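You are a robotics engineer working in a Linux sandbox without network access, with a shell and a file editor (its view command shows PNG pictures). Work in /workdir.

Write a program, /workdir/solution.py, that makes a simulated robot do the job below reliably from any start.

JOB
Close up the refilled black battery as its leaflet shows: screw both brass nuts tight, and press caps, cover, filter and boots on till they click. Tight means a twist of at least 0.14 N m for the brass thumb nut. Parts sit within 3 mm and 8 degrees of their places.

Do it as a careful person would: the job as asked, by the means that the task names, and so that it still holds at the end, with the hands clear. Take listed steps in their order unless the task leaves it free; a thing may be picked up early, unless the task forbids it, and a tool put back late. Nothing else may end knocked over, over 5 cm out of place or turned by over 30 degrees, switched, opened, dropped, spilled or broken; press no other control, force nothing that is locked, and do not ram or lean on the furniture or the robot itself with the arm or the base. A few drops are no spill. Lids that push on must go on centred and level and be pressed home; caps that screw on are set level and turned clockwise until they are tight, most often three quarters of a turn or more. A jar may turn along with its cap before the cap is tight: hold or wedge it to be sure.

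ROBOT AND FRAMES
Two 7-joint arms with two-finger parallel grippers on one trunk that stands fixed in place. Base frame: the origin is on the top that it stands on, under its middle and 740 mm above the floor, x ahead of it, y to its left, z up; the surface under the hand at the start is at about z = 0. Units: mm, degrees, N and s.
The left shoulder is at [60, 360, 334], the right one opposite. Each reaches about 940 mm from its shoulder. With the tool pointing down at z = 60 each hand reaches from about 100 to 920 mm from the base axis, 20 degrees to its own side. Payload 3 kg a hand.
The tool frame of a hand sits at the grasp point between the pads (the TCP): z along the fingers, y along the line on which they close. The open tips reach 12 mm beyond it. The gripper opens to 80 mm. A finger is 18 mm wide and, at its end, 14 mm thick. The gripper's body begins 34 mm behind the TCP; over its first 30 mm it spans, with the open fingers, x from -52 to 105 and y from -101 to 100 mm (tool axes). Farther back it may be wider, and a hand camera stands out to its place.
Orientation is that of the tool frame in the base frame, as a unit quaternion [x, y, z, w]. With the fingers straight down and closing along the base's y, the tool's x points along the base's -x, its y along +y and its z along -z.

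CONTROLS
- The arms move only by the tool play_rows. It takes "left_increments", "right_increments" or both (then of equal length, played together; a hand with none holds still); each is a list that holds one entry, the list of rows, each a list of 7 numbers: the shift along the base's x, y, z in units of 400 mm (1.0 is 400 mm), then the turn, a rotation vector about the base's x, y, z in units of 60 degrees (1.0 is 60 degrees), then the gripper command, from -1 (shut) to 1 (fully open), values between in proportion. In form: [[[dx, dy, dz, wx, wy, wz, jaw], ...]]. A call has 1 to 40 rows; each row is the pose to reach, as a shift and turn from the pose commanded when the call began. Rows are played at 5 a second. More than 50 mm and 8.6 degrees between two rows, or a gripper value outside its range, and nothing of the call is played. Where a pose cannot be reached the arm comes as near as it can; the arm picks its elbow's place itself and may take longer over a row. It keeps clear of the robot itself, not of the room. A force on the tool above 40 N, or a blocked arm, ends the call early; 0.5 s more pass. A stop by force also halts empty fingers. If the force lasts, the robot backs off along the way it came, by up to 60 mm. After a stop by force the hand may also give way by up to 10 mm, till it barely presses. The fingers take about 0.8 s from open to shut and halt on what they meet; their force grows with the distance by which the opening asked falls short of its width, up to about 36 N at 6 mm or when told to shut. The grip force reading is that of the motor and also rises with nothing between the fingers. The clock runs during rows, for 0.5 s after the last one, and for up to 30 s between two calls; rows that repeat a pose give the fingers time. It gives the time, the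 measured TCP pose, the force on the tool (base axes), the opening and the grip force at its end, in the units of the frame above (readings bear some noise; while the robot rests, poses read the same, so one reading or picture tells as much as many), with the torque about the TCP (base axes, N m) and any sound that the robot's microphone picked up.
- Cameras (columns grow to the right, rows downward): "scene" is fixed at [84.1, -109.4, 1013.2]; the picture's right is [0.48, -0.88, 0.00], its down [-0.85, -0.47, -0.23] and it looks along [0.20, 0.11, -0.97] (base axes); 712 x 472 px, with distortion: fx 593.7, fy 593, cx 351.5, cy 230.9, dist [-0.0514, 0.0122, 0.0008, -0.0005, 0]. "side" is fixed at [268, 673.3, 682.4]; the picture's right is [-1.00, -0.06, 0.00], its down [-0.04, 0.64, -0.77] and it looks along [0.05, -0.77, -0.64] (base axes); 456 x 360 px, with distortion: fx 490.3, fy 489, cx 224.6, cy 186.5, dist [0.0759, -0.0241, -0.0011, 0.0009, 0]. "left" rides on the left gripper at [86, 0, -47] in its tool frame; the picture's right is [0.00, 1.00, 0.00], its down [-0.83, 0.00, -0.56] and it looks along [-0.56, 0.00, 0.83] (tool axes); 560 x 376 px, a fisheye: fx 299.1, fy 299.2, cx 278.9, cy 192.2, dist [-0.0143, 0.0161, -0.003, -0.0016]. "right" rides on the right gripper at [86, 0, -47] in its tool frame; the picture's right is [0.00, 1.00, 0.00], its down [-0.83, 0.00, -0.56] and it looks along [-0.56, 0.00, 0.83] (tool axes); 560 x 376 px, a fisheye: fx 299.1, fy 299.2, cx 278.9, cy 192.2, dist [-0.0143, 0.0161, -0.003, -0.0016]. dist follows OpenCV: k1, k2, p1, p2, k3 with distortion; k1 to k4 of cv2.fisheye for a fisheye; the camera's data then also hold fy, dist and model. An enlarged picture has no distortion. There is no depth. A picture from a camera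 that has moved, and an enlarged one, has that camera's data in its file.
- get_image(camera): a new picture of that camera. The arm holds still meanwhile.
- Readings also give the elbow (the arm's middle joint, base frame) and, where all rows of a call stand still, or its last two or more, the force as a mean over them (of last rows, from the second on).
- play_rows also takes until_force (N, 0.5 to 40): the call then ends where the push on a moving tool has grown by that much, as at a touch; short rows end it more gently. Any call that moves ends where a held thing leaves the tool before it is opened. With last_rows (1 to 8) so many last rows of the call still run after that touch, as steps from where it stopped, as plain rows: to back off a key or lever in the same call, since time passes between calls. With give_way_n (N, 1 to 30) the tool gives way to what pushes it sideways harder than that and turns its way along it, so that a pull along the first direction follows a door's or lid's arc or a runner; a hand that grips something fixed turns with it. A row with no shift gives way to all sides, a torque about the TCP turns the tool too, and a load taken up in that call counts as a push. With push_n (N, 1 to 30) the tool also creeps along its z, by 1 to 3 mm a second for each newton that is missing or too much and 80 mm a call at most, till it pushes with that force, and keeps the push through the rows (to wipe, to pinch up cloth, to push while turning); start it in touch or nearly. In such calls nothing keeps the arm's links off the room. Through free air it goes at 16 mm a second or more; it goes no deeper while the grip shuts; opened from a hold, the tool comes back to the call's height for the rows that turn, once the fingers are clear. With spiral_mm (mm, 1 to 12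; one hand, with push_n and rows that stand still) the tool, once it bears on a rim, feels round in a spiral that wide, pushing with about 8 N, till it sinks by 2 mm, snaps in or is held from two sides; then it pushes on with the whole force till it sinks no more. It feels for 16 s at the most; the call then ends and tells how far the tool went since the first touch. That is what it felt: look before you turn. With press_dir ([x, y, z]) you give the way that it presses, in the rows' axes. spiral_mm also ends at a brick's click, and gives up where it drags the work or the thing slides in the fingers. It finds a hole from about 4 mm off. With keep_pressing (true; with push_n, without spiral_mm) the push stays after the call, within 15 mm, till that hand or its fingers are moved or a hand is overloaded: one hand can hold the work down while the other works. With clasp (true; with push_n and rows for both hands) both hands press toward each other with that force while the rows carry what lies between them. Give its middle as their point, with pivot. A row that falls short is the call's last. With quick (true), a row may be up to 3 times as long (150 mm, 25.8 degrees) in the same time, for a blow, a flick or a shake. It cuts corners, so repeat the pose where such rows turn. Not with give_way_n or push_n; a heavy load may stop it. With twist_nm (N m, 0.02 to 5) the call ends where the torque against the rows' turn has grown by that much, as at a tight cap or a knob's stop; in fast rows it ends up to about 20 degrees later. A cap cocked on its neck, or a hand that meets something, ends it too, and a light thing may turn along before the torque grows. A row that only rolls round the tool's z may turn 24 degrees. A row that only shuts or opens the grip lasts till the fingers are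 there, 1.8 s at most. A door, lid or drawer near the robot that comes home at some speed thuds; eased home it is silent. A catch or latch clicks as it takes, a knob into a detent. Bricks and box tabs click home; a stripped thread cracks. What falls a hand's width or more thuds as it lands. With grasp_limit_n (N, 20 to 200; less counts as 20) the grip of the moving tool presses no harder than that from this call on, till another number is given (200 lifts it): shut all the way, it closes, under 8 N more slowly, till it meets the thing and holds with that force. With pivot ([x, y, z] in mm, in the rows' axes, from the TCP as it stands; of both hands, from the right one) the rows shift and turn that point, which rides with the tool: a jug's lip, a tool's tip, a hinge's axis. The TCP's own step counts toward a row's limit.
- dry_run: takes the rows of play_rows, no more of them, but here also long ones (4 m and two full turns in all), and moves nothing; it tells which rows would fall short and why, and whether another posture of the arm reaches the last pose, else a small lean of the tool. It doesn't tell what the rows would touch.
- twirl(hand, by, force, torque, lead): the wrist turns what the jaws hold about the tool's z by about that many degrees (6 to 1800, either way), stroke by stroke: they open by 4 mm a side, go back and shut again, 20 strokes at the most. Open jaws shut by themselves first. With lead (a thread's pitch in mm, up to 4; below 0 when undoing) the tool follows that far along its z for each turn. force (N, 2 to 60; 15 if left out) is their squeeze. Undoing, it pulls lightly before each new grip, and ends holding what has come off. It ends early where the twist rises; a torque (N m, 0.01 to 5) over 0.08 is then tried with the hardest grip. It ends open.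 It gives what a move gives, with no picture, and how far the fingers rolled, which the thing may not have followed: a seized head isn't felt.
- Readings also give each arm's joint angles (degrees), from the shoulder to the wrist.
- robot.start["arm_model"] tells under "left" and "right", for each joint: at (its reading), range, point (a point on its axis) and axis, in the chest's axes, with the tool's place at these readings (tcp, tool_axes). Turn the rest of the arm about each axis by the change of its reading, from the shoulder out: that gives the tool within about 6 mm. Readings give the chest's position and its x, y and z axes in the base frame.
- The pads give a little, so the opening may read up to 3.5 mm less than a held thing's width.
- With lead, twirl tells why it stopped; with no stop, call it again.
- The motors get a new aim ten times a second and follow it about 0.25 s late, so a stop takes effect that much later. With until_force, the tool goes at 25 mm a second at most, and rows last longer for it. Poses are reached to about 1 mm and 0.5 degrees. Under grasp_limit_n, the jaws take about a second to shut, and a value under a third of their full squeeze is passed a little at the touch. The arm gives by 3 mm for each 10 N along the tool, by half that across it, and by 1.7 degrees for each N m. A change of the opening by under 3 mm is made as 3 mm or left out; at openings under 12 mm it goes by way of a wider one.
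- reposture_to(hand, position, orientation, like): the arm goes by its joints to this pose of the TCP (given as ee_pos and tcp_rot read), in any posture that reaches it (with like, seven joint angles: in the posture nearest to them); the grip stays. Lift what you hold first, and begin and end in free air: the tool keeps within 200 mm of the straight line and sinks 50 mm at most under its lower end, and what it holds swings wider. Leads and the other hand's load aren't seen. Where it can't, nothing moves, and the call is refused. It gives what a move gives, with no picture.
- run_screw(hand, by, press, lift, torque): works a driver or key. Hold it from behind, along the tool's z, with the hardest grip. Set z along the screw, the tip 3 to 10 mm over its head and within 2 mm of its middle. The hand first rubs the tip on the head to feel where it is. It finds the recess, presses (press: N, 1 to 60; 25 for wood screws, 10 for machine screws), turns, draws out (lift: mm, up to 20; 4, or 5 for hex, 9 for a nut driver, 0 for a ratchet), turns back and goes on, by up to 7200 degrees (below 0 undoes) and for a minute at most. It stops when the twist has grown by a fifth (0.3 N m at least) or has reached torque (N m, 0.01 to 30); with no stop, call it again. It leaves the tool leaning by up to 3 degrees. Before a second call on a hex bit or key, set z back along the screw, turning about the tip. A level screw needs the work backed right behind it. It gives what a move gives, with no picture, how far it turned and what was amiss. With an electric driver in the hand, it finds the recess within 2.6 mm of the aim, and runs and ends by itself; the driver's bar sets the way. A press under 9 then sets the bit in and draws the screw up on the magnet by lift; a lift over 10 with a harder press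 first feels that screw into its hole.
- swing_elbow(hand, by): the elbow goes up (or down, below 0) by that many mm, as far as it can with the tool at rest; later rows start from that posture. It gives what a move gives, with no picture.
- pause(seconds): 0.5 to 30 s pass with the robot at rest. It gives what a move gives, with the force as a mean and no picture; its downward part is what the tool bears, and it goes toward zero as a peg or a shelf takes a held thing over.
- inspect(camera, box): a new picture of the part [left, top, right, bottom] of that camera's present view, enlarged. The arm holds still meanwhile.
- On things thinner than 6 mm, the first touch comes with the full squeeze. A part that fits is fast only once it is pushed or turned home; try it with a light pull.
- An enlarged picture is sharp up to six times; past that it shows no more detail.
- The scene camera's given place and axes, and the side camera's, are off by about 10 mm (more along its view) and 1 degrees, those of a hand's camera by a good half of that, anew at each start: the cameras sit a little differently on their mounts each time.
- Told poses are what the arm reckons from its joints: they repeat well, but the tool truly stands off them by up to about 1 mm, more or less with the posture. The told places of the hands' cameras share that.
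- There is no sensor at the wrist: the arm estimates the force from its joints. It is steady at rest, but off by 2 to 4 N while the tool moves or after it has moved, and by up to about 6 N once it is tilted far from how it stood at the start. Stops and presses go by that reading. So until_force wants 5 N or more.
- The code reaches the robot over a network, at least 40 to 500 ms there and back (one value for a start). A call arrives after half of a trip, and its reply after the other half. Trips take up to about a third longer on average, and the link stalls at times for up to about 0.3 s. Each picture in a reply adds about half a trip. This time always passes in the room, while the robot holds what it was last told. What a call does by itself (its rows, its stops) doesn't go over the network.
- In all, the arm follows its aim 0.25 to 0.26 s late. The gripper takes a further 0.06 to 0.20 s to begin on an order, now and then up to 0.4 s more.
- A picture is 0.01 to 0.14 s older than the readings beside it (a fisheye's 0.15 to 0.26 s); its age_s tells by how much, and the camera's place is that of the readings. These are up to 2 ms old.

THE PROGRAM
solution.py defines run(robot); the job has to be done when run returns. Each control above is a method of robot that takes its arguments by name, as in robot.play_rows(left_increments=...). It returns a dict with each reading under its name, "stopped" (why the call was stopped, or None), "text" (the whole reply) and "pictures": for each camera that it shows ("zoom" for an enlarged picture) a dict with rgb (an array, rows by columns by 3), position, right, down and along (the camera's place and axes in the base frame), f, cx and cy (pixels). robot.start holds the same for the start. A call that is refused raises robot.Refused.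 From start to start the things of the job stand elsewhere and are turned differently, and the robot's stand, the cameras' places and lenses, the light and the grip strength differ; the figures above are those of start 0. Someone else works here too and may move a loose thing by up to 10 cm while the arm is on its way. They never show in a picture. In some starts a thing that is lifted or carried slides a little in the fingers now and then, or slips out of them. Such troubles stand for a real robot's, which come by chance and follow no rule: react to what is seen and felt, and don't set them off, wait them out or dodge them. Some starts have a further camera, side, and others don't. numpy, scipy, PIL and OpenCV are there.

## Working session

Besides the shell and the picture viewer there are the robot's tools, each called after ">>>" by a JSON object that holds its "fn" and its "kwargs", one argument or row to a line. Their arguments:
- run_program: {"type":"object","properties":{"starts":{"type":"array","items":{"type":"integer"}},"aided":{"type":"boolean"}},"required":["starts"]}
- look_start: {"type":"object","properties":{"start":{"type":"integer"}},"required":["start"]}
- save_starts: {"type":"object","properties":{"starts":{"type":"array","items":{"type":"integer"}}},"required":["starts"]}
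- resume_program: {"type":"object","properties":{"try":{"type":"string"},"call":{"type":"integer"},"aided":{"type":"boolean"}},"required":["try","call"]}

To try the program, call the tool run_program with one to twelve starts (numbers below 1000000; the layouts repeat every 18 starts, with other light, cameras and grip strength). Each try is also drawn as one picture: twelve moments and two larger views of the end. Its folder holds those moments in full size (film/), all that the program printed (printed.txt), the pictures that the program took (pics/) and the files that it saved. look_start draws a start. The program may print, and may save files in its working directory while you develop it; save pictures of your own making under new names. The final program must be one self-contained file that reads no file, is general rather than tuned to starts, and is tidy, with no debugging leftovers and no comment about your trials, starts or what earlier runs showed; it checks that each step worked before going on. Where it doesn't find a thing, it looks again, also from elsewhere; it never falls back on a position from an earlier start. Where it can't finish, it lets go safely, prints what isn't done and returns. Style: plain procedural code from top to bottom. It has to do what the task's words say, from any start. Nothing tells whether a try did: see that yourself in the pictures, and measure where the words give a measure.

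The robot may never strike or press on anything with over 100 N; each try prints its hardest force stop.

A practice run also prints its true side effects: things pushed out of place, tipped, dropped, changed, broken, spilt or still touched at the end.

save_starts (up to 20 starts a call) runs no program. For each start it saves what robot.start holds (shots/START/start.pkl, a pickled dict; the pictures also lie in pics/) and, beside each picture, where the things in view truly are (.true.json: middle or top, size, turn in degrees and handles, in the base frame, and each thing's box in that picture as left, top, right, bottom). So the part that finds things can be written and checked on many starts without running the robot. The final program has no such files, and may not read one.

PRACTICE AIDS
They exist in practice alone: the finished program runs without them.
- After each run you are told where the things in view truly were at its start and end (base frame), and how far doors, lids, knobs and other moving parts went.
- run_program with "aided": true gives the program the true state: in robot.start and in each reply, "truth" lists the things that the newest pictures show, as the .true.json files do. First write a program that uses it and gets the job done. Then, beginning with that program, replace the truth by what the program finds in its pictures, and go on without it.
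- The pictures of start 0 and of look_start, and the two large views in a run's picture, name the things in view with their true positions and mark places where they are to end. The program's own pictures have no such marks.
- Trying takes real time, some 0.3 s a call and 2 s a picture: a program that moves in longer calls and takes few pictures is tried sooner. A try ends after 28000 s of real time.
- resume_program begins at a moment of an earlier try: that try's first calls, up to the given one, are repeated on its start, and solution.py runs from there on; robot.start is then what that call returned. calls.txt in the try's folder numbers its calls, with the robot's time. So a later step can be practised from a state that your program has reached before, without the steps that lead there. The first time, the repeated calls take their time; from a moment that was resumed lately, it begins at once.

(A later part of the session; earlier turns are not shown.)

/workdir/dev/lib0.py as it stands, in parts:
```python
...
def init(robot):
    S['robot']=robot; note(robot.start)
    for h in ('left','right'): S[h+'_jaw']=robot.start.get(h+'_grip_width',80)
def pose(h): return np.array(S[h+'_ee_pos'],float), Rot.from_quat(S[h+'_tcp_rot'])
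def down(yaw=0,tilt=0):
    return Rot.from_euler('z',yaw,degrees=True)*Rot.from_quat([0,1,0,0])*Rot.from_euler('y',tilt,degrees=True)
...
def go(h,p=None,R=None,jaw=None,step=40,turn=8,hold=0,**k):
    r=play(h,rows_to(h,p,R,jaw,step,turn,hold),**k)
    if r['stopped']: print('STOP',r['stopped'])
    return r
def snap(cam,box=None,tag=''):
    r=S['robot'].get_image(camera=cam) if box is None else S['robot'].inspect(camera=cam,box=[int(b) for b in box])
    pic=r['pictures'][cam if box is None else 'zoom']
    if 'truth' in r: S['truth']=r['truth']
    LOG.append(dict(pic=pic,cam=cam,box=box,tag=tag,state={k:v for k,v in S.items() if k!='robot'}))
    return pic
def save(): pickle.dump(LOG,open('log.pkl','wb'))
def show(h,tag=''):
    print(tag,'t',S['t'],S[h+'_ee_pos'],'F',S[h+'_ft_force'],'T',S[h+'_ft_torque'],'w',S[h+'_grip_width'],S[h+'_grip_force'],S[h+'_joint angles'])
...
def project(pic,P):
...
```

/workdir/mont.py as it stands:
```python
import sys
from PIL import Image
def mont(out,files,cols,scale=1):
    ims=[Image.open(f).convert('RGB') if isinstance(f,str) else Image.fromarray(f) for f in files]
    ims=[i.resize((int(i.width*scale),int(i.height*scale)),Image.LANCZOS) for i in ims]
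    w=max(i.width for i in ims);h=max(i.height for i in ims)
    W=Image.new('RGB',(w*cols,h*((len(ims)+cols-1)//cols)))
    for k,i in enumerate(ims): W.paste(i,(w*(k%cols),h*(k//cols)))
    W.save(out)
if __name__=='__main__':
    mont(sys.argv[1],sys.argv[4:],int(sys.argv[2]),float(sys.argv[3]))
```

View /workdir/pics/m.png

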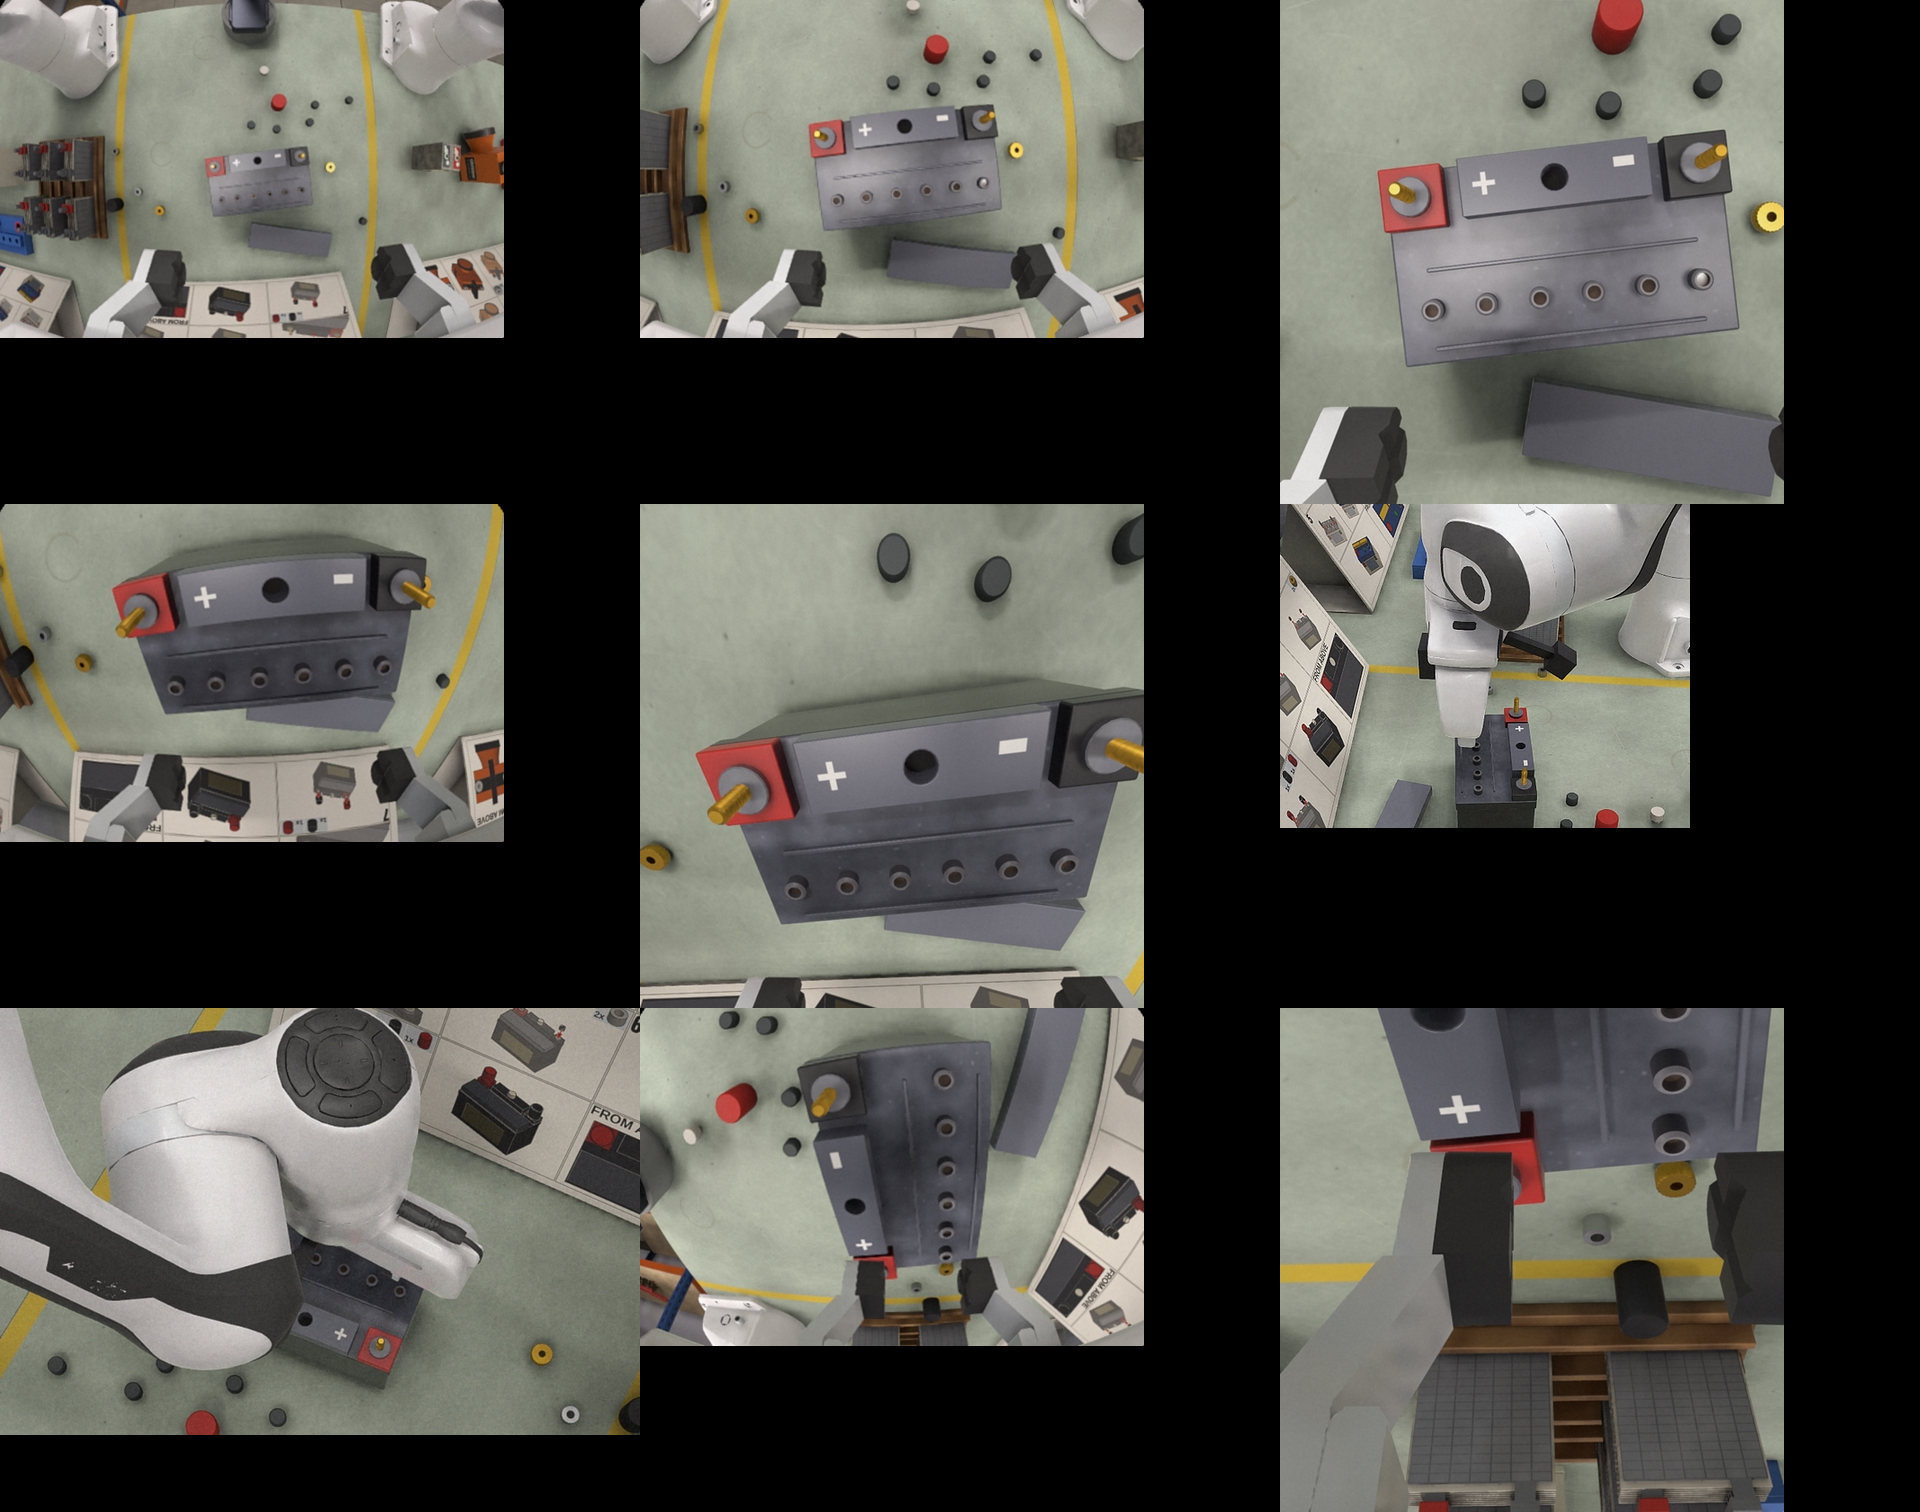

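View /workdir/pics/m2.png

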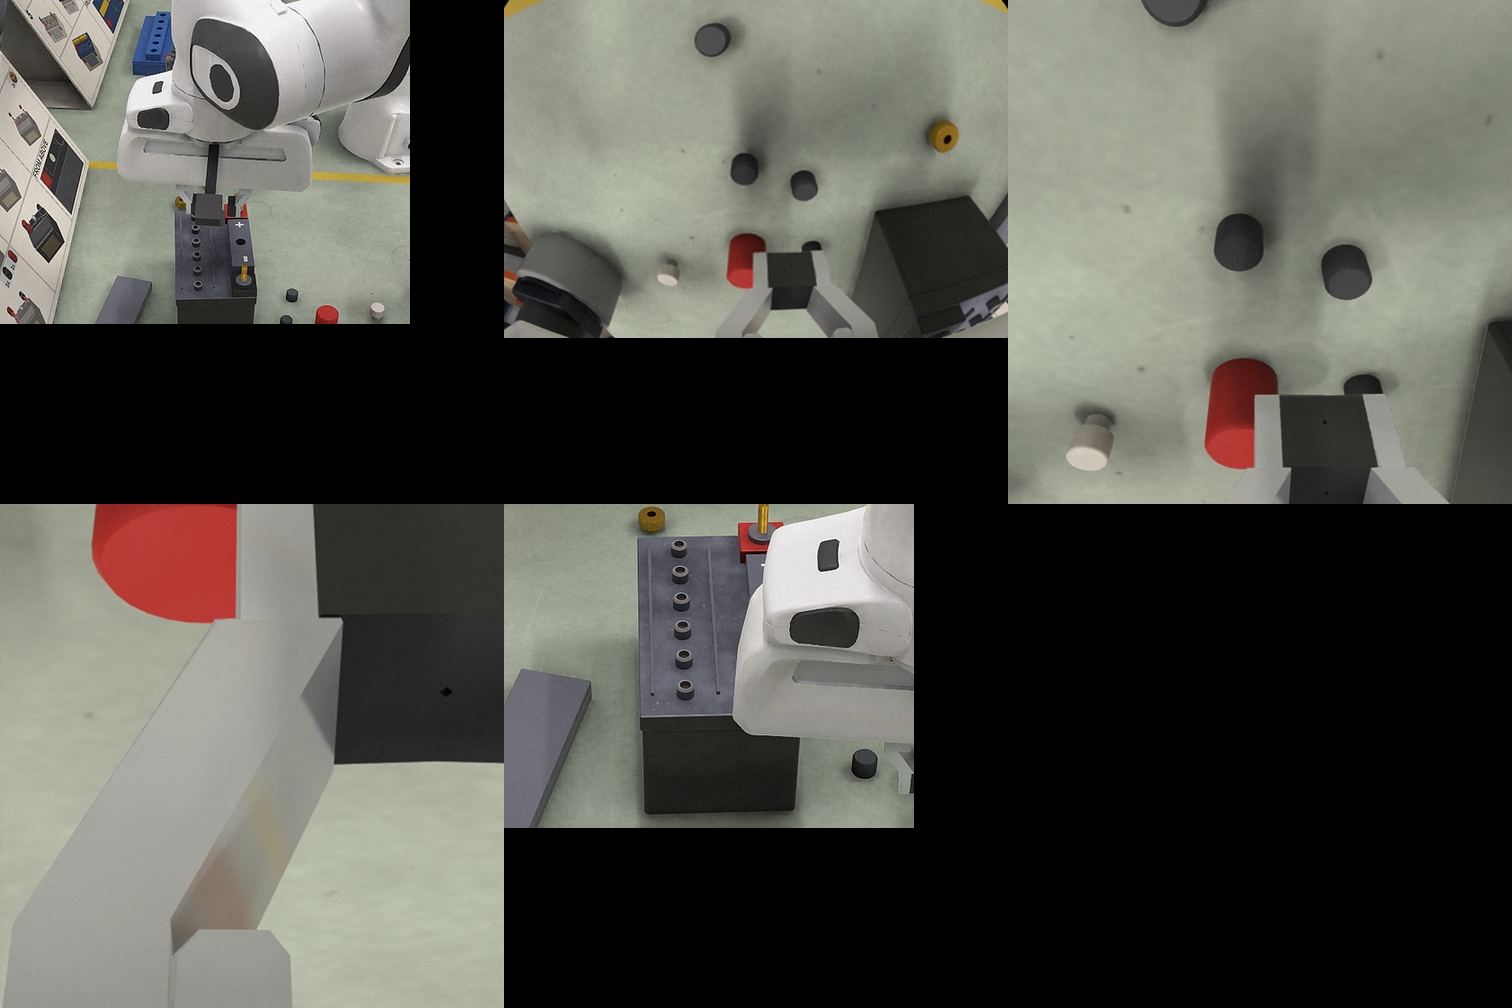

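```bash
cd /workdir; python3 -c "
import pickle
for l in pickle.load(open('runs/003_start0/log.pkl','rb')):
    if l['cam']=='left': print(l['box'],{k:(v.shape if k=='rgb' else v) for k,v in l['pic'].items() if k not in('dist','right','down')},l['state']['left_tcp_rot'])
"
cat > dev/e2.py <<'E'
def run(robot):
    init(robot)
    h='right'
    go('left',[400,400,380],down(0,0))
    go(h,[330,-50,330],down(0,0))
    for w in (80,40):
        go(h,jaw=w,hold=4)
        for sgn in (-1,1):
            p,R=pose(h); pic=snap(h,tag='pad') if sgn<0 else pic
            u,v=project(pic,p+R.apply([0,sgn*w/2,0]))[0]
            snap(h,[u-55,v-65,u+55,v+40],tag='pad')
    go(h,jaw=80,hold=3)
    C=np.array([305,13,85.])
    def view(yaw,tilt,dist,off=(0,0,0)):
        R=down(yaw,tilt)
        cam=C+off-dist*R.apply([-0.45,0,0.893])
        go(h,cam-R.apply([86,0,-47]),R,hold=3); show(h)
        snap(h,tag='f'); snap(h,[130,0,430,300],tag='z')
    view(0,20,190); view(0,0,170); view(45,0,170); view(90,0,170); view(90,25,170); view(135,0,170); view(180,0,170);view(180,-25,190); view(90,-25,190); view(0,-25,190); view(-45,0,170)
    view(0,10,250,(0,-80,0)); view(0,10,250,(-60,60,0));view(0,10,250,(60,60,0))
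    save()
E
cat dev/lib0.py dev/e2.py > solution.py
```

```text
None {'position': array([284.5,  12.7, 466.4]), 'along': array([ 0.008 ,  0.0019, -1.    ]), 'f': 299.1, 'cx': 278.9, 'cy': 192.2, 'fy': 299.2, 'model': 'fisheye', 'age_s': 0.185, 'rgb': (376, 560, 3)} [0.001, 0.957, 0.002, -0.29]
None {'position': array([306. ,  12.9, 286.6]), 'along': array([-0.0011, -0.003 , -1.    ]), 'f': 299.1, 'cx': 278.9, 'cy': 192.2, 'fy': 299.2, 'model': 'fisheye', 'age_s': 0.175, 'rgb': (376, 560, 3)} [-0.001, 0.956, -0.003, -0.295]
[140, 94, 420, 282] {'position': array([306. ,  12.9, 286.7]), 'along': array([-0.001, -0.003, -1.   ]), 'f': 529.5, 'cx': 277.3, 'cy': 288.8, 'age_s': 0.198, 'rgb': (560, 560, 3)} [-0.001, 0.956, -0.003, -0.295]
None {'position': array([244.8,  12.4, 197.4]), 'along': array([ 5.613e-01, -6.000e-04, -8.277e-01]), 'f': 299.1, 'cx': 278.9, 'cy': 192.2, 'fy': 299.2, 'model': 'fisheye', 'age_s': 0.197, 'rgb': (376, 560, 3)} [-0.001, 1.0, -0.002, 0.0]
[110, 0, 450, 228] {'position': array([244.8,  12.4, 197.3]), 'along': array([ 5.611e-01, -5.000e-04, -8.278e-01]), 'f': 363.3, 'cx': 277.3, 'cy': 413.7, 'age_s': 0.2, 'rgb': (560, 560, 3)} [-0.001, 1.0, -0.002, 0.0]
None {'position': array([305.1,  99.1, 196.8]), 'along': array([ 0.0082, -0.5629, -0.8265]), 'f': 299.1, 'cx': 278.9, 'cy': 192.2, 'fy': 299.2, 'model': 'fisheye', 'age_s': 0.18, 'rgb': (376, 560, 3)} [0.708, 0.706, 0.004, 0.005]
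[187, 250, 373, 376] {'position': array([305. ,  99. , 196.8]), 'along': array([ 0.0083, -0.5629, -0.8264]), 'f': 749.6, 'cx': 276.1, 'cy': -70.4, 'age_s': 0.17, 'rgb': (560, 560, 3)} [0.708, 0.706, 0.004, 0.005]
None {'position': array([190.4, 195.2, 116.9]), 'along': array([-0.0014, -0.5604, -0.8282]), 'f': 299.1, 'cx': 278.9, 'cy': 192.2, 'fy': 299.2, 'model': 'fisheye', 'age_s': 0.199, 'rgb': (376, 560, 3)} [0.707, 0.707, 0.0, -0.001]
[140, 100, 420, 288] {'position': array([190.4, 195.2, 116.9]), 'along': array([-0.0014, -0.5604, -0.8282]), 'f': 530.7, 'cx': 277.2, 'cy': 275.9, 'age_s': 0.202, 'rgb': (560, 560, 3)} [0.707, 0.707, 0.0, -0.001]
[233, 310, 327, 373] {'position': array([190.5, 195.2, 116.9]), 'along': array([-0.0013, -0.5604, -0.8282]), 'f': 1538.0, 'cx': 273.3, 'cy': -579.1, 'age_s': 0.191, 'rgb': (560, 560, 3)} [0.707, 0.707, 0.0, -0.001]
```

>>> {"fn": "run_program", "kwargs": {
  "starts": [0],
  "aided": true
}}

```text
start 0: the program ran to its end; ended at 56 s after 53 calls; force stops 0; side effects: none; picture: runs/004_start0/film.png
truly, at the start (base frame, mm): refilled battery middle [305.0, 13.0, 58.0], turned 96.0 degrees; terminal spacer middle [248.0, -257.0, 5.0], turned -154.0 degrees; terminal spacer middle [325.0, -209.0, 5.0], turned -71.0 degrees; rubber valve cap middle [385.0, 208.0, 6.0], turned 132.0 degrees; rubber valve cap middle [204.0, 106.0, 6.0], turned -94.0 degrees; rubber valve cap middle [209.0, 1.0, 6.0], turned 18.0 degrees; rubber valve cap middle [216.0, 46.0, 6.0], turned 117.0 degrees; rubber valve cap middle [171.0, 117.0, 6.0], turned -31.0 degrees; rubber valve cap middle [159.0, 184.0, 6.0], turned -177.0 degrees; long valve cover middle [413.0, 69.0, 7.0], turned -100.0 degrees; white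 vent filter middle [110.0, 26.0, 9.0], turned -26.0 degrees; brass thumb nut middle [284.0, 141.0, 6.0], turned 70.0 degrees; brass thumb nut middle [359.0, -166.0, 6.0], turned -42.0 degrees; red terminal boot middle [171.0, 50.0, 15.0], turned 145.0 degrees; black terminal boot middle [349.0, -257.0, 15.0], turned -1.0 degrees; leaflet middle [589.0, -37.0, 133.0], turned -87.0 degrees
truly, at the end (base frame, mm): refilled battery middle [305.0, 13.0, 58.0], turned 96.0 degrees; terminal spacer middle [248.0, -257.0, 5.0], turned -154.0 degrees; terminal spacer middle [325.0, -209.0, 5.0], turned -71.0 degrees; rubber valve cap middle [385.0, 208.0, 6.0], turned 132.0 degrees; rubber valve cap middle [204.0, 106.0, 6.0], turned -94.0 degrees; rubber valve cap middle [209.0, 1.0, 6.0], turned 18.0 degrees; rubber valve cap middle [216.0, 46.0, 6.0], turned 117.0 degrees; rubber valve cap middle [171.0, 117.0, 6.0], turned -31.0 degrees; rubber valve cap middle [159.0, 184.0, 6.0], turned -177.0 degrees; long valve cover middle [413.0, 69.0, 7.0], turned -100.0 degrees; white vent filter middle [110.0, 26.0, 9.0], turned -26.0 degrees; brass thumb nut middle [284.0, 141.0, 6.0], turned 70.0 degrees; brass thumb nut middle [359.0, -166.0, 6.0], turned -42.0 degrees; red terminal boot middle [171.0, 50.0, 15.0], turned 145.0 degrees; black terminal boot middle [349.0, -257.0, 15.0], turned -1.0 degrees; steel knurled nut middle [287.0, 468.0, 138.0], turned -78.0 degrees
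 t 15.3 [347.1, 13.4, 199.7] F [0.5, 1.8, 0.2] T [-0.13, 0.06, -0.03] w 80.0 0.1 [25.6, 5.6, 22.3, 131.6, 14.8, 57.9, 38.4]
 t 17.7 [315.1, 13.3, 190.6] F [-0.6, -0.8, 1.7] T [0.29, -0.13, -0.02] w 80.0 0.1 [29.6, -3.3, 26.3, 145.9, 2.4, 37.0, 53.9]
 t 20.7 [311.3, 19.3, 190.0] F [0.0, -0.3, 0.7] T [-0.03, -0.09, 0.01] w 80.0 0.1 [31.3, -2.6, 25.3, 145.2, 2.0, 37.2, 10.1]
 t 23.8 [305.4, 22.9, 188.9] F [0.8, 0.2, 0.7] T [0.02, 0.02, -0.07] w 80.0 0.1 [33.0, -2.5, 24.5, 145.2, 1.8, 37.3, -34.1]
 t 26.4 [305.4, 64.9, 176.4] F [-0.3, 0.2, 1.4] T [0.05, 0.01, 0.12] w 80.0 0.0 [38.9, 16.5, 25.8, 120.9, -18.8, 68.4, -14.2]
 t 29.7 [298.2, 20.1, 189.4] F [-1.2, 0.7, -0.3] T [-0.01, -0.11, -0.11] w 80.0 0.0 [30.9, -3.7, 27.4, 146.4, 1.8, 36.9, -78.3]
 t 32.7 [294.8, 13.3, 190.1] F [0.1, 0.2, 0.8] T [0.01, -0.09, -0.07] w 80.0 0.1 [33.4, -4.9, 24.8, 147.6, 3.5, 37.2, -124.8]
 t 35.4 [356.3, 12.6, 196.4] F [-0.1, 1.7, -1.8] T [-0.18, 0.08, 0.04] w 80.0 0.0 [27.5, 8.8, 18.3, 127.9, 17.2, 62.6, -144.6]
 t 39.6 [305.4, -37.9, 196.7] F [1.1, -0.3, -1.2] T [0.1, 0.06, 0.05] w 80.0 0.0 [31.0, -15.5, 24.6, 161.0, 60.8, 23.1, -88.7]
 t 43.9 [253.0, 12.8, 196.6] F [0.0, -2.3, 0.4] T [0.29, -0.26, -0.06] w 80.0 0.0 [-5.1, -47.0, 85.0, 155.2, 44.2, 32.5, 41.4]
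 t 47.1 [312.0, 6.0, 189.6] F [0.6, -0.5, 0.3] T [0.02, 0.03, -0.04] w 80.0 0.0 [-28.5, -38.5, 85.5, 143.5, 51.2, 53.0, 64.3]
 t 50.2 [309.9, -67.1, 262.9] F [-1.3, -0.4, 0.4] T [0.1, -0.12, -0.08] w 80.0 0.1 [-12.1, -34.5, 56.4, 146.6, 36.9, 68.2, 18.4]
 t 52.9 [249.0, 73.6, 263.7] F [0.9, 0.2, 1.0] T [-0.09, 0.02, -0.08] w 80.0 0.0 [-18.0, -27.0, 77.2, 132.7, 38.8, 65.8, 36.4]
 t 55.5 [370.3, 73.0, 262.6] F [0.4, -0.2, 1.3] T [-0.03, 0.09, -0.17] w 80.0 0.0 [-53.5, -23.8, 100.2, 120.1, 33.0, 67.0, 30.0]
```

```bash
cd /workdir; d=$(ls -d runs/* | tail -1); python3 mont.py pics/m.png 2 1 $(ls $d/pics/*zoom.png | head -4)
```

```text
(no output)
```

View /workdir/pics/m.png

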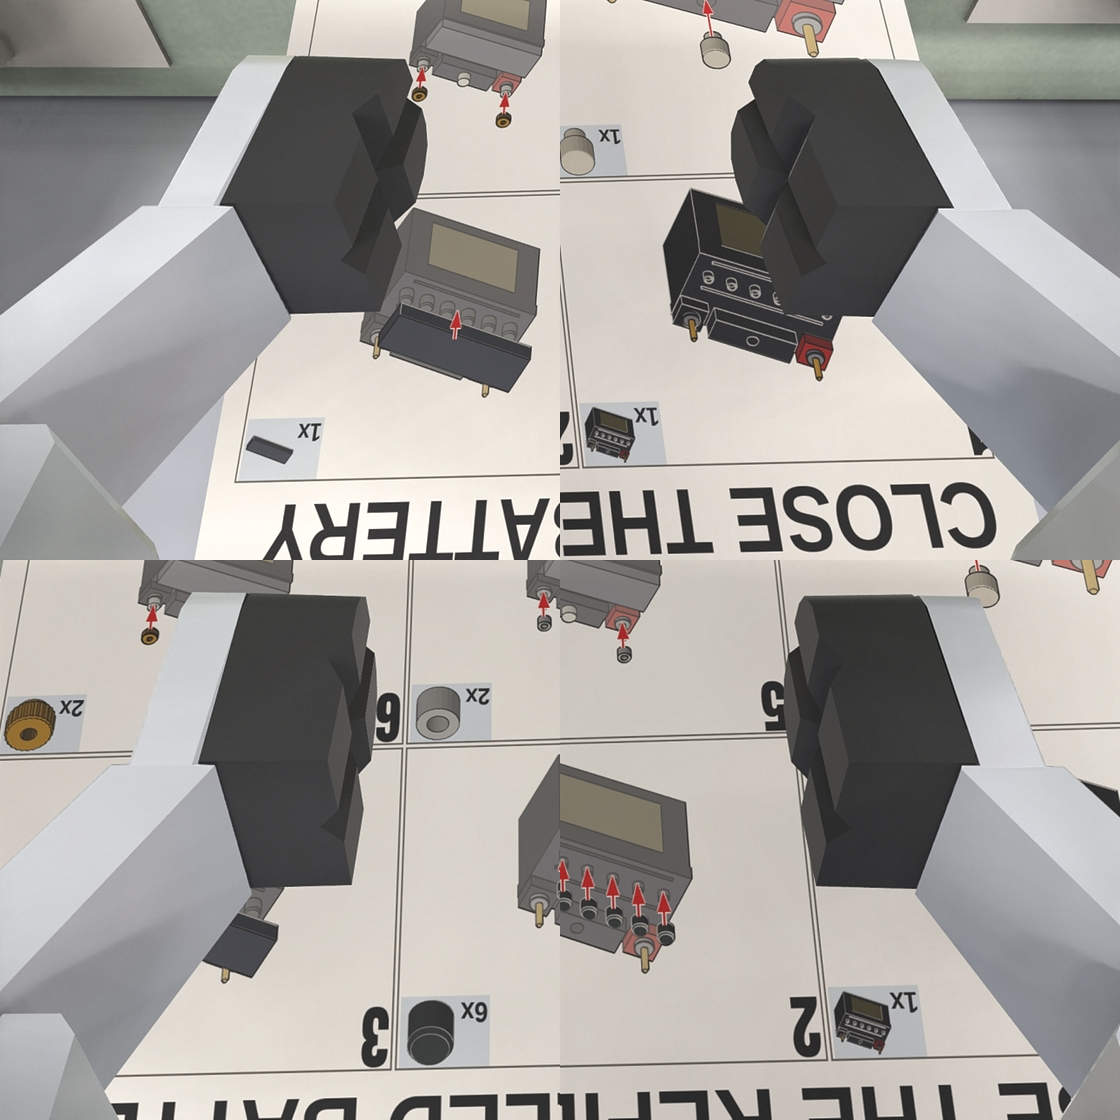

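```bash
cd /workdir; cat > dev/ba.py <<'E'
import sys; sys.path.insert(0,'/workdir/dev')
from lib0 import *
from scipy.optimize import least_squares
np.set_printoptions(precision=3,suppress=True,linewidth=160)
def rays(pic,uv):
    uv=np.atleast_2d(np.asarray(uv,float))
    a=(uv[:,0]-pic['cx'])/pic['f']; b=(uv[:,1]-pic['cy'])/pic.get('fy',pic['f'])
    if pic.get('model')=='fisheye':
        k=pic['dist']; td=np.hypot(a,b)+1e-12; t=td.copy()
        for _ in range(6): t=td/(1+k[0]*t**2+k[1]*t**4+k[2]*t**6+k[3]*t**8)
        d=np.stack([a/td*np.sin(t),b/td*np.sin(t),np.cos(t)],1)
    else:
        d=np.stack([a,b,np.ones_like(a)],1); d/=np.linalg.norm(d,axis=1)[:,None]
    return d
def axes(pic): return np.stack([pic['right'],pic['down'],pic['along']],1)
def fix(pic,x):
    A=axes(pic); q=dict(pic); q['position']=pic['position']+A@x[:3]; B=A@Rot.from_rotvec(x[3:6],degrees=True).as_matrix()
    q['right'],q['down'],q['along']=B.T; return q
if __name__=='__main__':
    for s in range(0,18,3):
        d=pickle.load(open(f'shots/{s}/start.pkl','rb'))
        for h in('left','right'):
            p=d['pictures'][h]; R=Rot.from_quat(d[h+'_tcp_rot']).inv()
            print(s,h,R.apply(p['position']-d[h+'_ee_pos']),R.apply(p['along']),R.apply(p['right']),p['f'],p['cx'],p['cy'])
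    L=[l for l in pickle.load(open('runs/004_start0/log.pkl','rb')) if l['tag'] in('f','z')]
    sift=cv2.SIFT_create(contrastThreshold=0.02)
    F=[]
    for l in L:
        g=cv2.cvtColor(l['pic']['rgb'],cv2.COLOR_RGB2GRAY); k,d=sift.detectAndCompute(g,None)
        F.append((rays(l['pic'],np.array([x.pt for x in k])-0.25),d))
    M=[]
    bf=cv2.BFMatcher()
    def epi(x,i,j,a,b):
        p,q=fix(L[i]['pic'],x),fix(L[j]['pic'],x)
        a=a@axes(p).T;b=b@axes(q).T;t=q['position']-p['position']
        n1=np.cross(t,a);n2=np.cross(t,b)
        return (n1*b).sum(1)/np.sqrt((n1**2).sum(1)+(n2**2).sum(1))*300
    for i in range(len(L)):
        for j in range(i+1,len(L)):
            if np.linalg.norm(L[i]['pic']['position']-L[j]['pic']['position'])<10: continue
            m=[a for a,b in bf.knnMatch(F[i][1],F[j][1],k=2) if a.distance<0.7*b.distance]
            if len(m)<5: continue
            a=F[i][0][[x.queryIdx for x in m]];b=F[j][0][[x.trainIdx for x in m]]
            ok=(np.abs(epi(np.zeros(6),i,j,a,b))<15)&(np.linalg.norm(a-b,axis=1)>0.02)
            if ok.sum()>3: M.append((i,j,a[ok],b[ok]))
    f=lambda x:np.concatenate([epi(x,*m) for m in M])
    r=least_squares(f,np.zeros(6),loss='soft_l1',f_scale=0.5);r=least_squares(f,r.x,loss='cauchy',f_scale=0.5)
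    print(r.x,len(r.fun),np.median(np.abs(r.fun)))
    np.save('dev/he0.npy',r.x)
    ims=[]
    for idx,z in((1,85),(7,85)):
        p=fix(L[idx]['pic'],r.x)
        X,Y=np.meshgrid(np.arange(-85,85,1/6),np.arange(55,-55,-1/6))
        P=Rot.from_euler('z',96,degrees=True).apply(np.stack([X.ravel(),Y.ravel(),np.full(X.size,z)],1))+[305,13,0]
        uv=project(p,P).reshape(*X.shape,2).astype(np.float32)
        im=cv2.remap(p['rgb'],uv,None,cv2.INTER_CUBIC)
        for x in range(-80,81,10):
            for y in range(-50,51,10): cv2.circle(im,((x+85)*6,(55-y)*6),1,(0,255,255) if x*y else (255,0,0),-1)
        ims.append(im)
    cv2.imwrite('pics/m.png',np.vstack(ims)[:,:,::-1])
E
python3 dev/ba.py
```

```text
0 left [ 85.307  -0.153 -47.07 ] [-0.562  0.001  0.827] [ 0.     1.    -0.001] 299.1 278.9 192.2
0 right [ 86.3  -0.1 -46.8] [-0.562  0.001  0.827] [ 0.     1.    -0.001] 299.1 278.9 192.2
3 left [ 85.5  -0.1 -47. ] [-0.564 -0.002  0.826] [-0.001  1.     0.002] 299.1 278.9 192.2
3 right [ 86.3   0.3 -46.9] [-0.564 -0.003  0.826] [-0.001  1.     0.002] 299.1 278.9 192.2
6 left [ 85.499  -0.371 -47.1  ] [-0.563  0.001  0.827] [ 0.  1. -0.] 299.1 278.9 192.2
6 right [ 86.4   0.2 -46.6] [-0.563  0.     0.827] [-0.  1.  0.] 299.1 278.9 192.2
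9 left [ 85.694   0.1   -47.029] [-0.56  -0.001  0.828] [-0.001  1.     0.   ] 299.1 278.9 192.2
9 right [ 86.306   0.373 -46.773] [-0.56  -0.001  0.829] [-0.     1.     0.001] 299.1 278.9 192.2
12 left [ 85.699   0.371 -47.   ] [-0.564 -0.     0.826] [0.001 1.    0.001] 299.1 278.9 192.2
12 right [ 86.206   0.1   -46.973] [-0.562  0.001  0.827] [ 0.002  1.    -0.   ] 299.1 278.9 192.2
15 left [ 85.307   0.293 -46.67 ] [-0.561 -0.001  0.828] [0.001 1.    0.002] 299.1 278.9 192.2
15 right [ 86.2   0.2 -46.9] [-0.561  0.     0.828] [0.001 1.    0.   ] 299.1 278.9 192.2
[-3.424  3.672 -6.832 -0.598  0.78  -0.394] 6549 0.32578223623457236
```

View /workdir/pics/m.png

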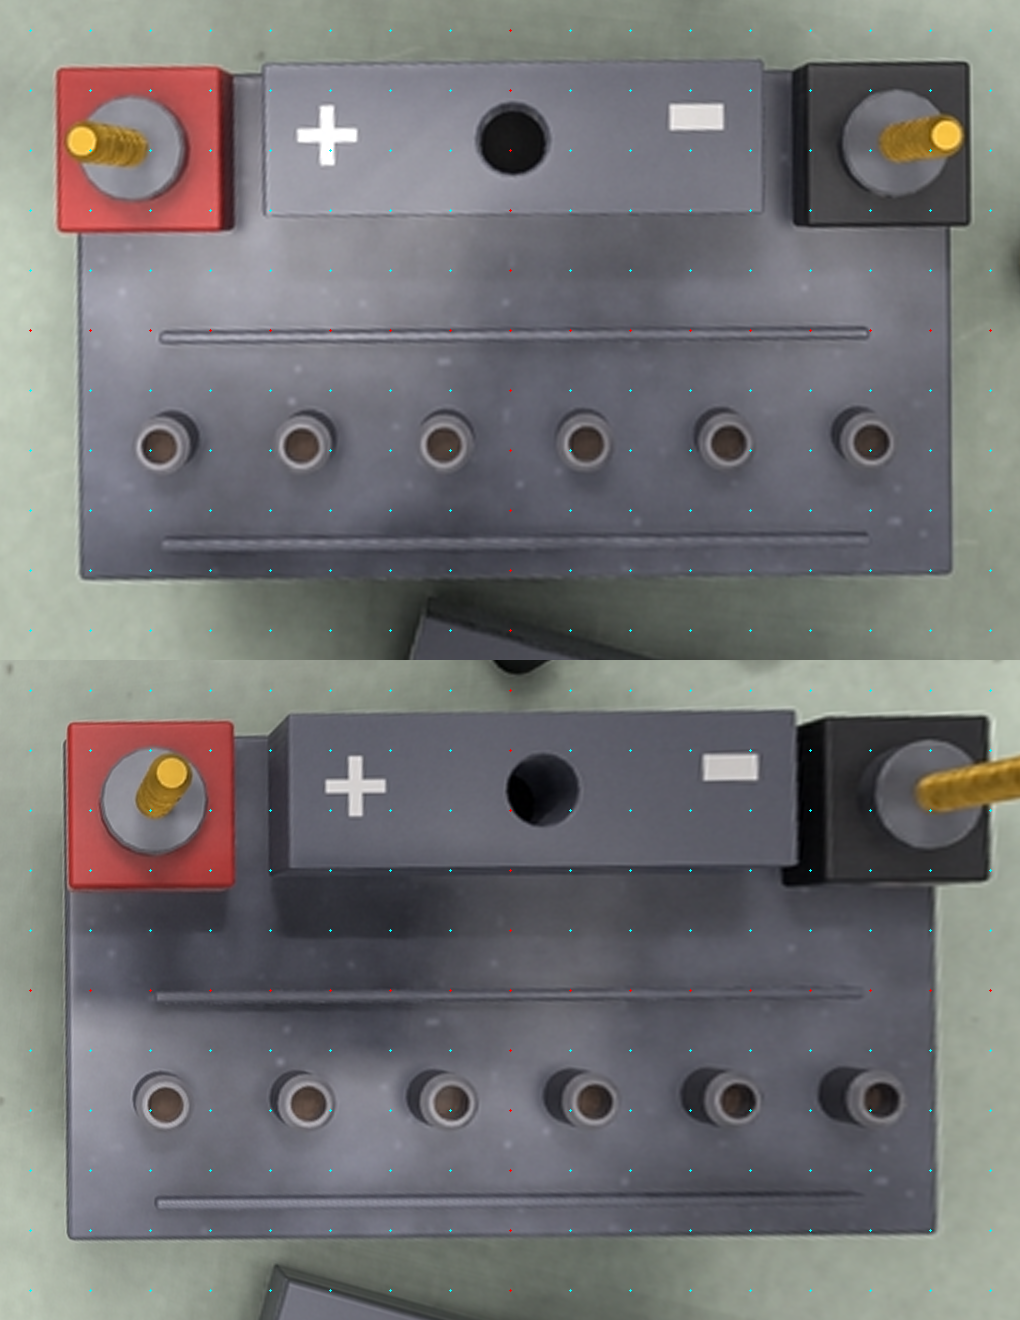

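```bash
cd /workdir; cat > dev/geo.py <<'E'
from ba import *
from scipy.ndimage import map_coordinates, gaussian_filter1d
G=dict(z0=80,hx=75,hy=43.5,pitch=23.5,ny=-19,nz=86,ro=4.2,ri=3.1,bx0=49,bx1=75,by0=17.5,by1=43.5,bz=90,tx=61.5,ty=30.5,wr=8.5,wz=93,sr=2.3,sz=115,mx=40,my0=19.5,my1=43.5,mz=92,hy_=31,hr=5.8,px=-30,py=32,pl=4.8,pw=1.2,qx=30,qy=34.5,ql=4.4,qw=2.1)
def seg(a,b,n):
    a,b=np.array(a,float),np.array(b,float); t=np.linspace(0.15,0.85,n)[:,None]
    return np.hstack([a+(b-a)*t,np.tile((b-a)/np.linalg.norm(b-a),(n,1))])
def rect(x0,x1,y0,y1,z,n):
    c=[(x0,y0,z),(x1,y0,z),(x1,y1,z),(x0,y1,z)]
    return np.vstack([seg(c[i],c[(i+1)%4],n) for i in range(4)])
def circ(x,y,z,r,n):
    t=np.arange(n)*2*np.pi/n
    return np.stack([x+r*np.cos(t),y+r*np.sin(t),z+0*t,-np.sin(t),np.cos(t),0*t],1)
def model(g):
    g=type('G',(),g)
    E=[seg((-g.hx,-g.hy,g.z0),(g.hx,-g.hy,g.z0),20),seg((g.hx,-g.hy,g.z0),(g.hx,15,g.z0),10),seg((-g.hx,15,g.z0),(-g.hx,-g.hy,g.z0),10)]
    for i in range(6): E+=[circ((i-2.5)*g.pitch,g.ny,g.nz,g.ri,12)]
    for s in(-1,1): E+=[rect(s*g.bx0,s*g.bx1,g.by0,g.by1,g.bz,6),circ(s*g.tx,g.ty,g.wz,g.wr,20),circ(s*g.tx,g.ty,g.sz,g.sr,10)]
    E+=[rect(-g.mx,g.mx,g.my0,g.my1,g.mz,8),circ(0,g.hy_,g.mz,g.hr,20),rect(g.qx-g.ql,g.qx+g.ql,g.qy-g.qw,g.qy+g.qw,g.mz,4)]
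    for k in range(4):
        R=Rot.from_euler('z',90*k,degrees=True); o=np.array([g.px,g.py,g.mz])
        for a,b in (((2,-g.pw,0),(g.pl-.5,-g.pw,0)),((g.pl,-.4,0),(g.pl,.4,0)),((g.pl-.5,g.pw,0),(2,g.pw,0))):
            E.append(seg(R.apply(a)+o,R.apply(b)+o,2))
    return np.vstack(E)
def measure(pic,P,T,reach):
    uv=project(pic,P); t=project(pic,P+0.1*T)-uv; t/=np.linalg.norm(t,axis=1)[:,None]; n=np.stack([t[:,1],-t[:,0]],1)
    s=np.arange(-reach-2,reach+2.01,0.25)
    q=(uv[:,None]+s[None,:,None]*n[:,None]).astype(np.float32)
    pr=cv2.remap(pic['rgb'].astype(np.float32),q,None,cv2.INTER_LINEAR)
    g=np.linalg.norm(gaussian_filter1d(pr,2.5,axis=1,order=1),axis=2)*4
    pk=(g>=np.roll(g,1,1))&(g>np.roll(g,-1,1))&(np.abs(s)<=reach)
    sc=g*pk; i=sc.argmax(1); st=sc.max(1)
    H,W=pic['rgb'].shape[:2]
    ok=(st>6)&(uv.min(1)>8)&(uv[:,0]<W-8)&(uv[:,1]<H-8)
    return uv+s[i][:,None]*n,n,ok*np.minimum(1,st/25)
if __name__=='__main__':
    L=[l for l in pickle.load(open('runs/004_start0/log.pkl','rb')) if l['tag']=='z']
    he=np.load('dev/he0.npy'); pics=[fix(l['pic'],he) for l in L]
    keys=[k for k in G if k not in('hx','sz')]
    R0=Rot.from_euler('z',96.4,degrees=True)
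    def W(x,E): R=Rot.from_rotvec(x[3:],degrees=True)*R0; return R.apply(E[:,:3]-[0,0,85])+[305,13,85]+x[:3],R.apply(E[:,3:])
    x=np.r_[[G[k] for k in keys],np.zeros(6*len(pics))]; nk=len(keys)
    for it,reach in enumerate((8,6,5,4,4,3,3,2,2,2)):
        E=model({**G,**dict(zip(keys,x))})
        ms=[measure(p,*W(x[nk+6*i:nk+6*i+6],E),reach) for i,p in enumerate(pics)]
        x0=x.copy()
        def f(x):
            E=model({**G,**dict(zip(keys,x))})
            return np.concatenate([((project(p,W(x[nk+6*i:nk+6*i+6],E)[0])-m[0])*m[1]).sum(1)*m[2] for i,(p,m) in enumerate(zip(pics,ms))]+[(x-x0)[:nk]*(30 if it<2 else .3),x[nk:]*.05])
        r=least_squares(f,x,loss='soft_l1' if it<5 else 'cauchy',f_scale=0.4,max_nfev=8); x=r.x
    print({k:round(float(v),2) for k,v in zip(keys,x)}, np.median(np.abs(r.fun)))
    print(x[nk:].reshape(-1,6))
    E=model({**G,**dict(zip(keys,x))})
    def f2(y):
        return np.concatenate([((project(fix(l['pic'],y[:6]),W(y[6:],E)[0])-m[0])*m[1]).sum(1)*m[2] for l,m in zip(L,ms)])
    r=least_squares(f2,np.r_[he,np.zeros(6)],loss='soft_l1',f_scale=.5); print(r.x,np.median(np.abs(r.fun)))
    np.save('dev/he0b.npy',r.x[:6])
    for l,m in zip(L,ms):
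        q=least_squares(lambda y:((project(fix(l['pic'],r.x[:6]),W(y,E)[0])-m[0])*m[1]).sum(1)*m[2],r.x[6:],loss='cauchy',f_scale=.5); print(q.x)
    ims=[]
    for i in (2,4):
        im=cv2.resize(pics[i]['rgb'],None,fx=2,fy=2,interpolation=cv2.INTER_CUBIC)
        for u in project(pics[i],W(x[nk+6*i:nk+6*i+6],E)[0]): cv2.circle(im,tuple(np.round(u*2+.5).astype(int)),1,(0,255,0),-1)
        ims.append(im[100:1020,150:1000])
    cv2.imwrite('pics/m.png',np.hstack(ims)[:,:,::-1])
E
python3 dev/geo.py
```

```text
{'z0': 79.42, 'hy': 43.25, 'pitch': 23.55, 'ny': -18.83, 'nz': 87.05, 'ro': 4.2, 'ri': 2.88, 'bx0': 48.03, 'bx1': 74.52, 'by0': 16.85, 'by1': 43.73, 'bz': 89.51, 'tx': 61.15, 'ty': 30.3, 'wr': 8.45, 'wz': 93.39, 'sr': 2.02, 'mx': 39.77, 'my0': 19.38, 'my1': 43.68, 'mz': 94.12, 'hy_': 31.34, 'hr': 5.69, 'px': -29.61, 'py': 32.1, 'pl': 4.72, 'pw': 1.08, 'qx': 29.25, 'qy': 34.62, 'ql': 4.28, 'qw': 2.05} 0.17748396824529833
[[-0.188  0.632 -0.414  0.124  0.03   0.003]
 [ 0.353  0.604 -0.28   0.134  0.141  0.032]
 [-0.231  0.854  0.054  0.055  0.148  0.001]
 [-0.523  0.928 -0.005  0.035  0.142 -0.   ]
 [-0.377  0.919 -0.368  0.115  0.084 -0.042]
 [-0.694  0.59   0.1   -0.042  0.     0.003]
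 [-0.923  0.495 -0.347 -0.107  0.223  0.057]
 [-1.223  0.184  0.148  0.003  0.163  0.067]
 [-0.611  1.455  0.258  0.098  0.1    0.015]
 [ 0.498  0.519  0.02   0.093  0.068  0.056]
 [ 0.125  0.411 -0.281  0.174  0.128  0.026]
 [-0.073  1.067 -0.33   0.12   0.147  0.019]
 [ 0.292  0.535 -0.408  0.179  0.091  0.029]
 [-0.048  0.554 -0.952  0.129  0.001  0.004]]
[-3.311  3.631 -7.641 -0.596  0.7   -0.407 -0.372  0.517  0.54   0.05   0.077 -0.031] 0.2781810226450041
[-0.432  0.47   0.354  0.043  0.026 -0.003]
[-0.143  0.464  0.362  0.063  0.143 -0.003]
[-0.484  0.407  0.694  0.004  0.094 -0.034]
[-0.386  0.436  0.628  0.037  0.07  -0.036]
[-0.245  0.738  0.415  0.114  0.007 -0.046]
[-0.257  0.343  0.741  0.012 -0.056 -0.033]
[-0.426  0.636  0.293 -0.036  0.212  0.027]
[-0.502  0.348  0.518  0.058  0.14   0.003]
[-0.447  0.755  0.612  0.096  0.038 -0.047]
[-0.23   0.353  0.391  0.042  0.065 -0.007]
[-0.32   0.661  0.36   0.125  0.179 -0.008]
[-0.42   0.821  0.264  0.048  0.15  -0.004]
[-0.103  0.26   0.38   0.098  0.092  0.009]
[-0.454  0.319 -0.203  0.027  0.009 -0.018]
```

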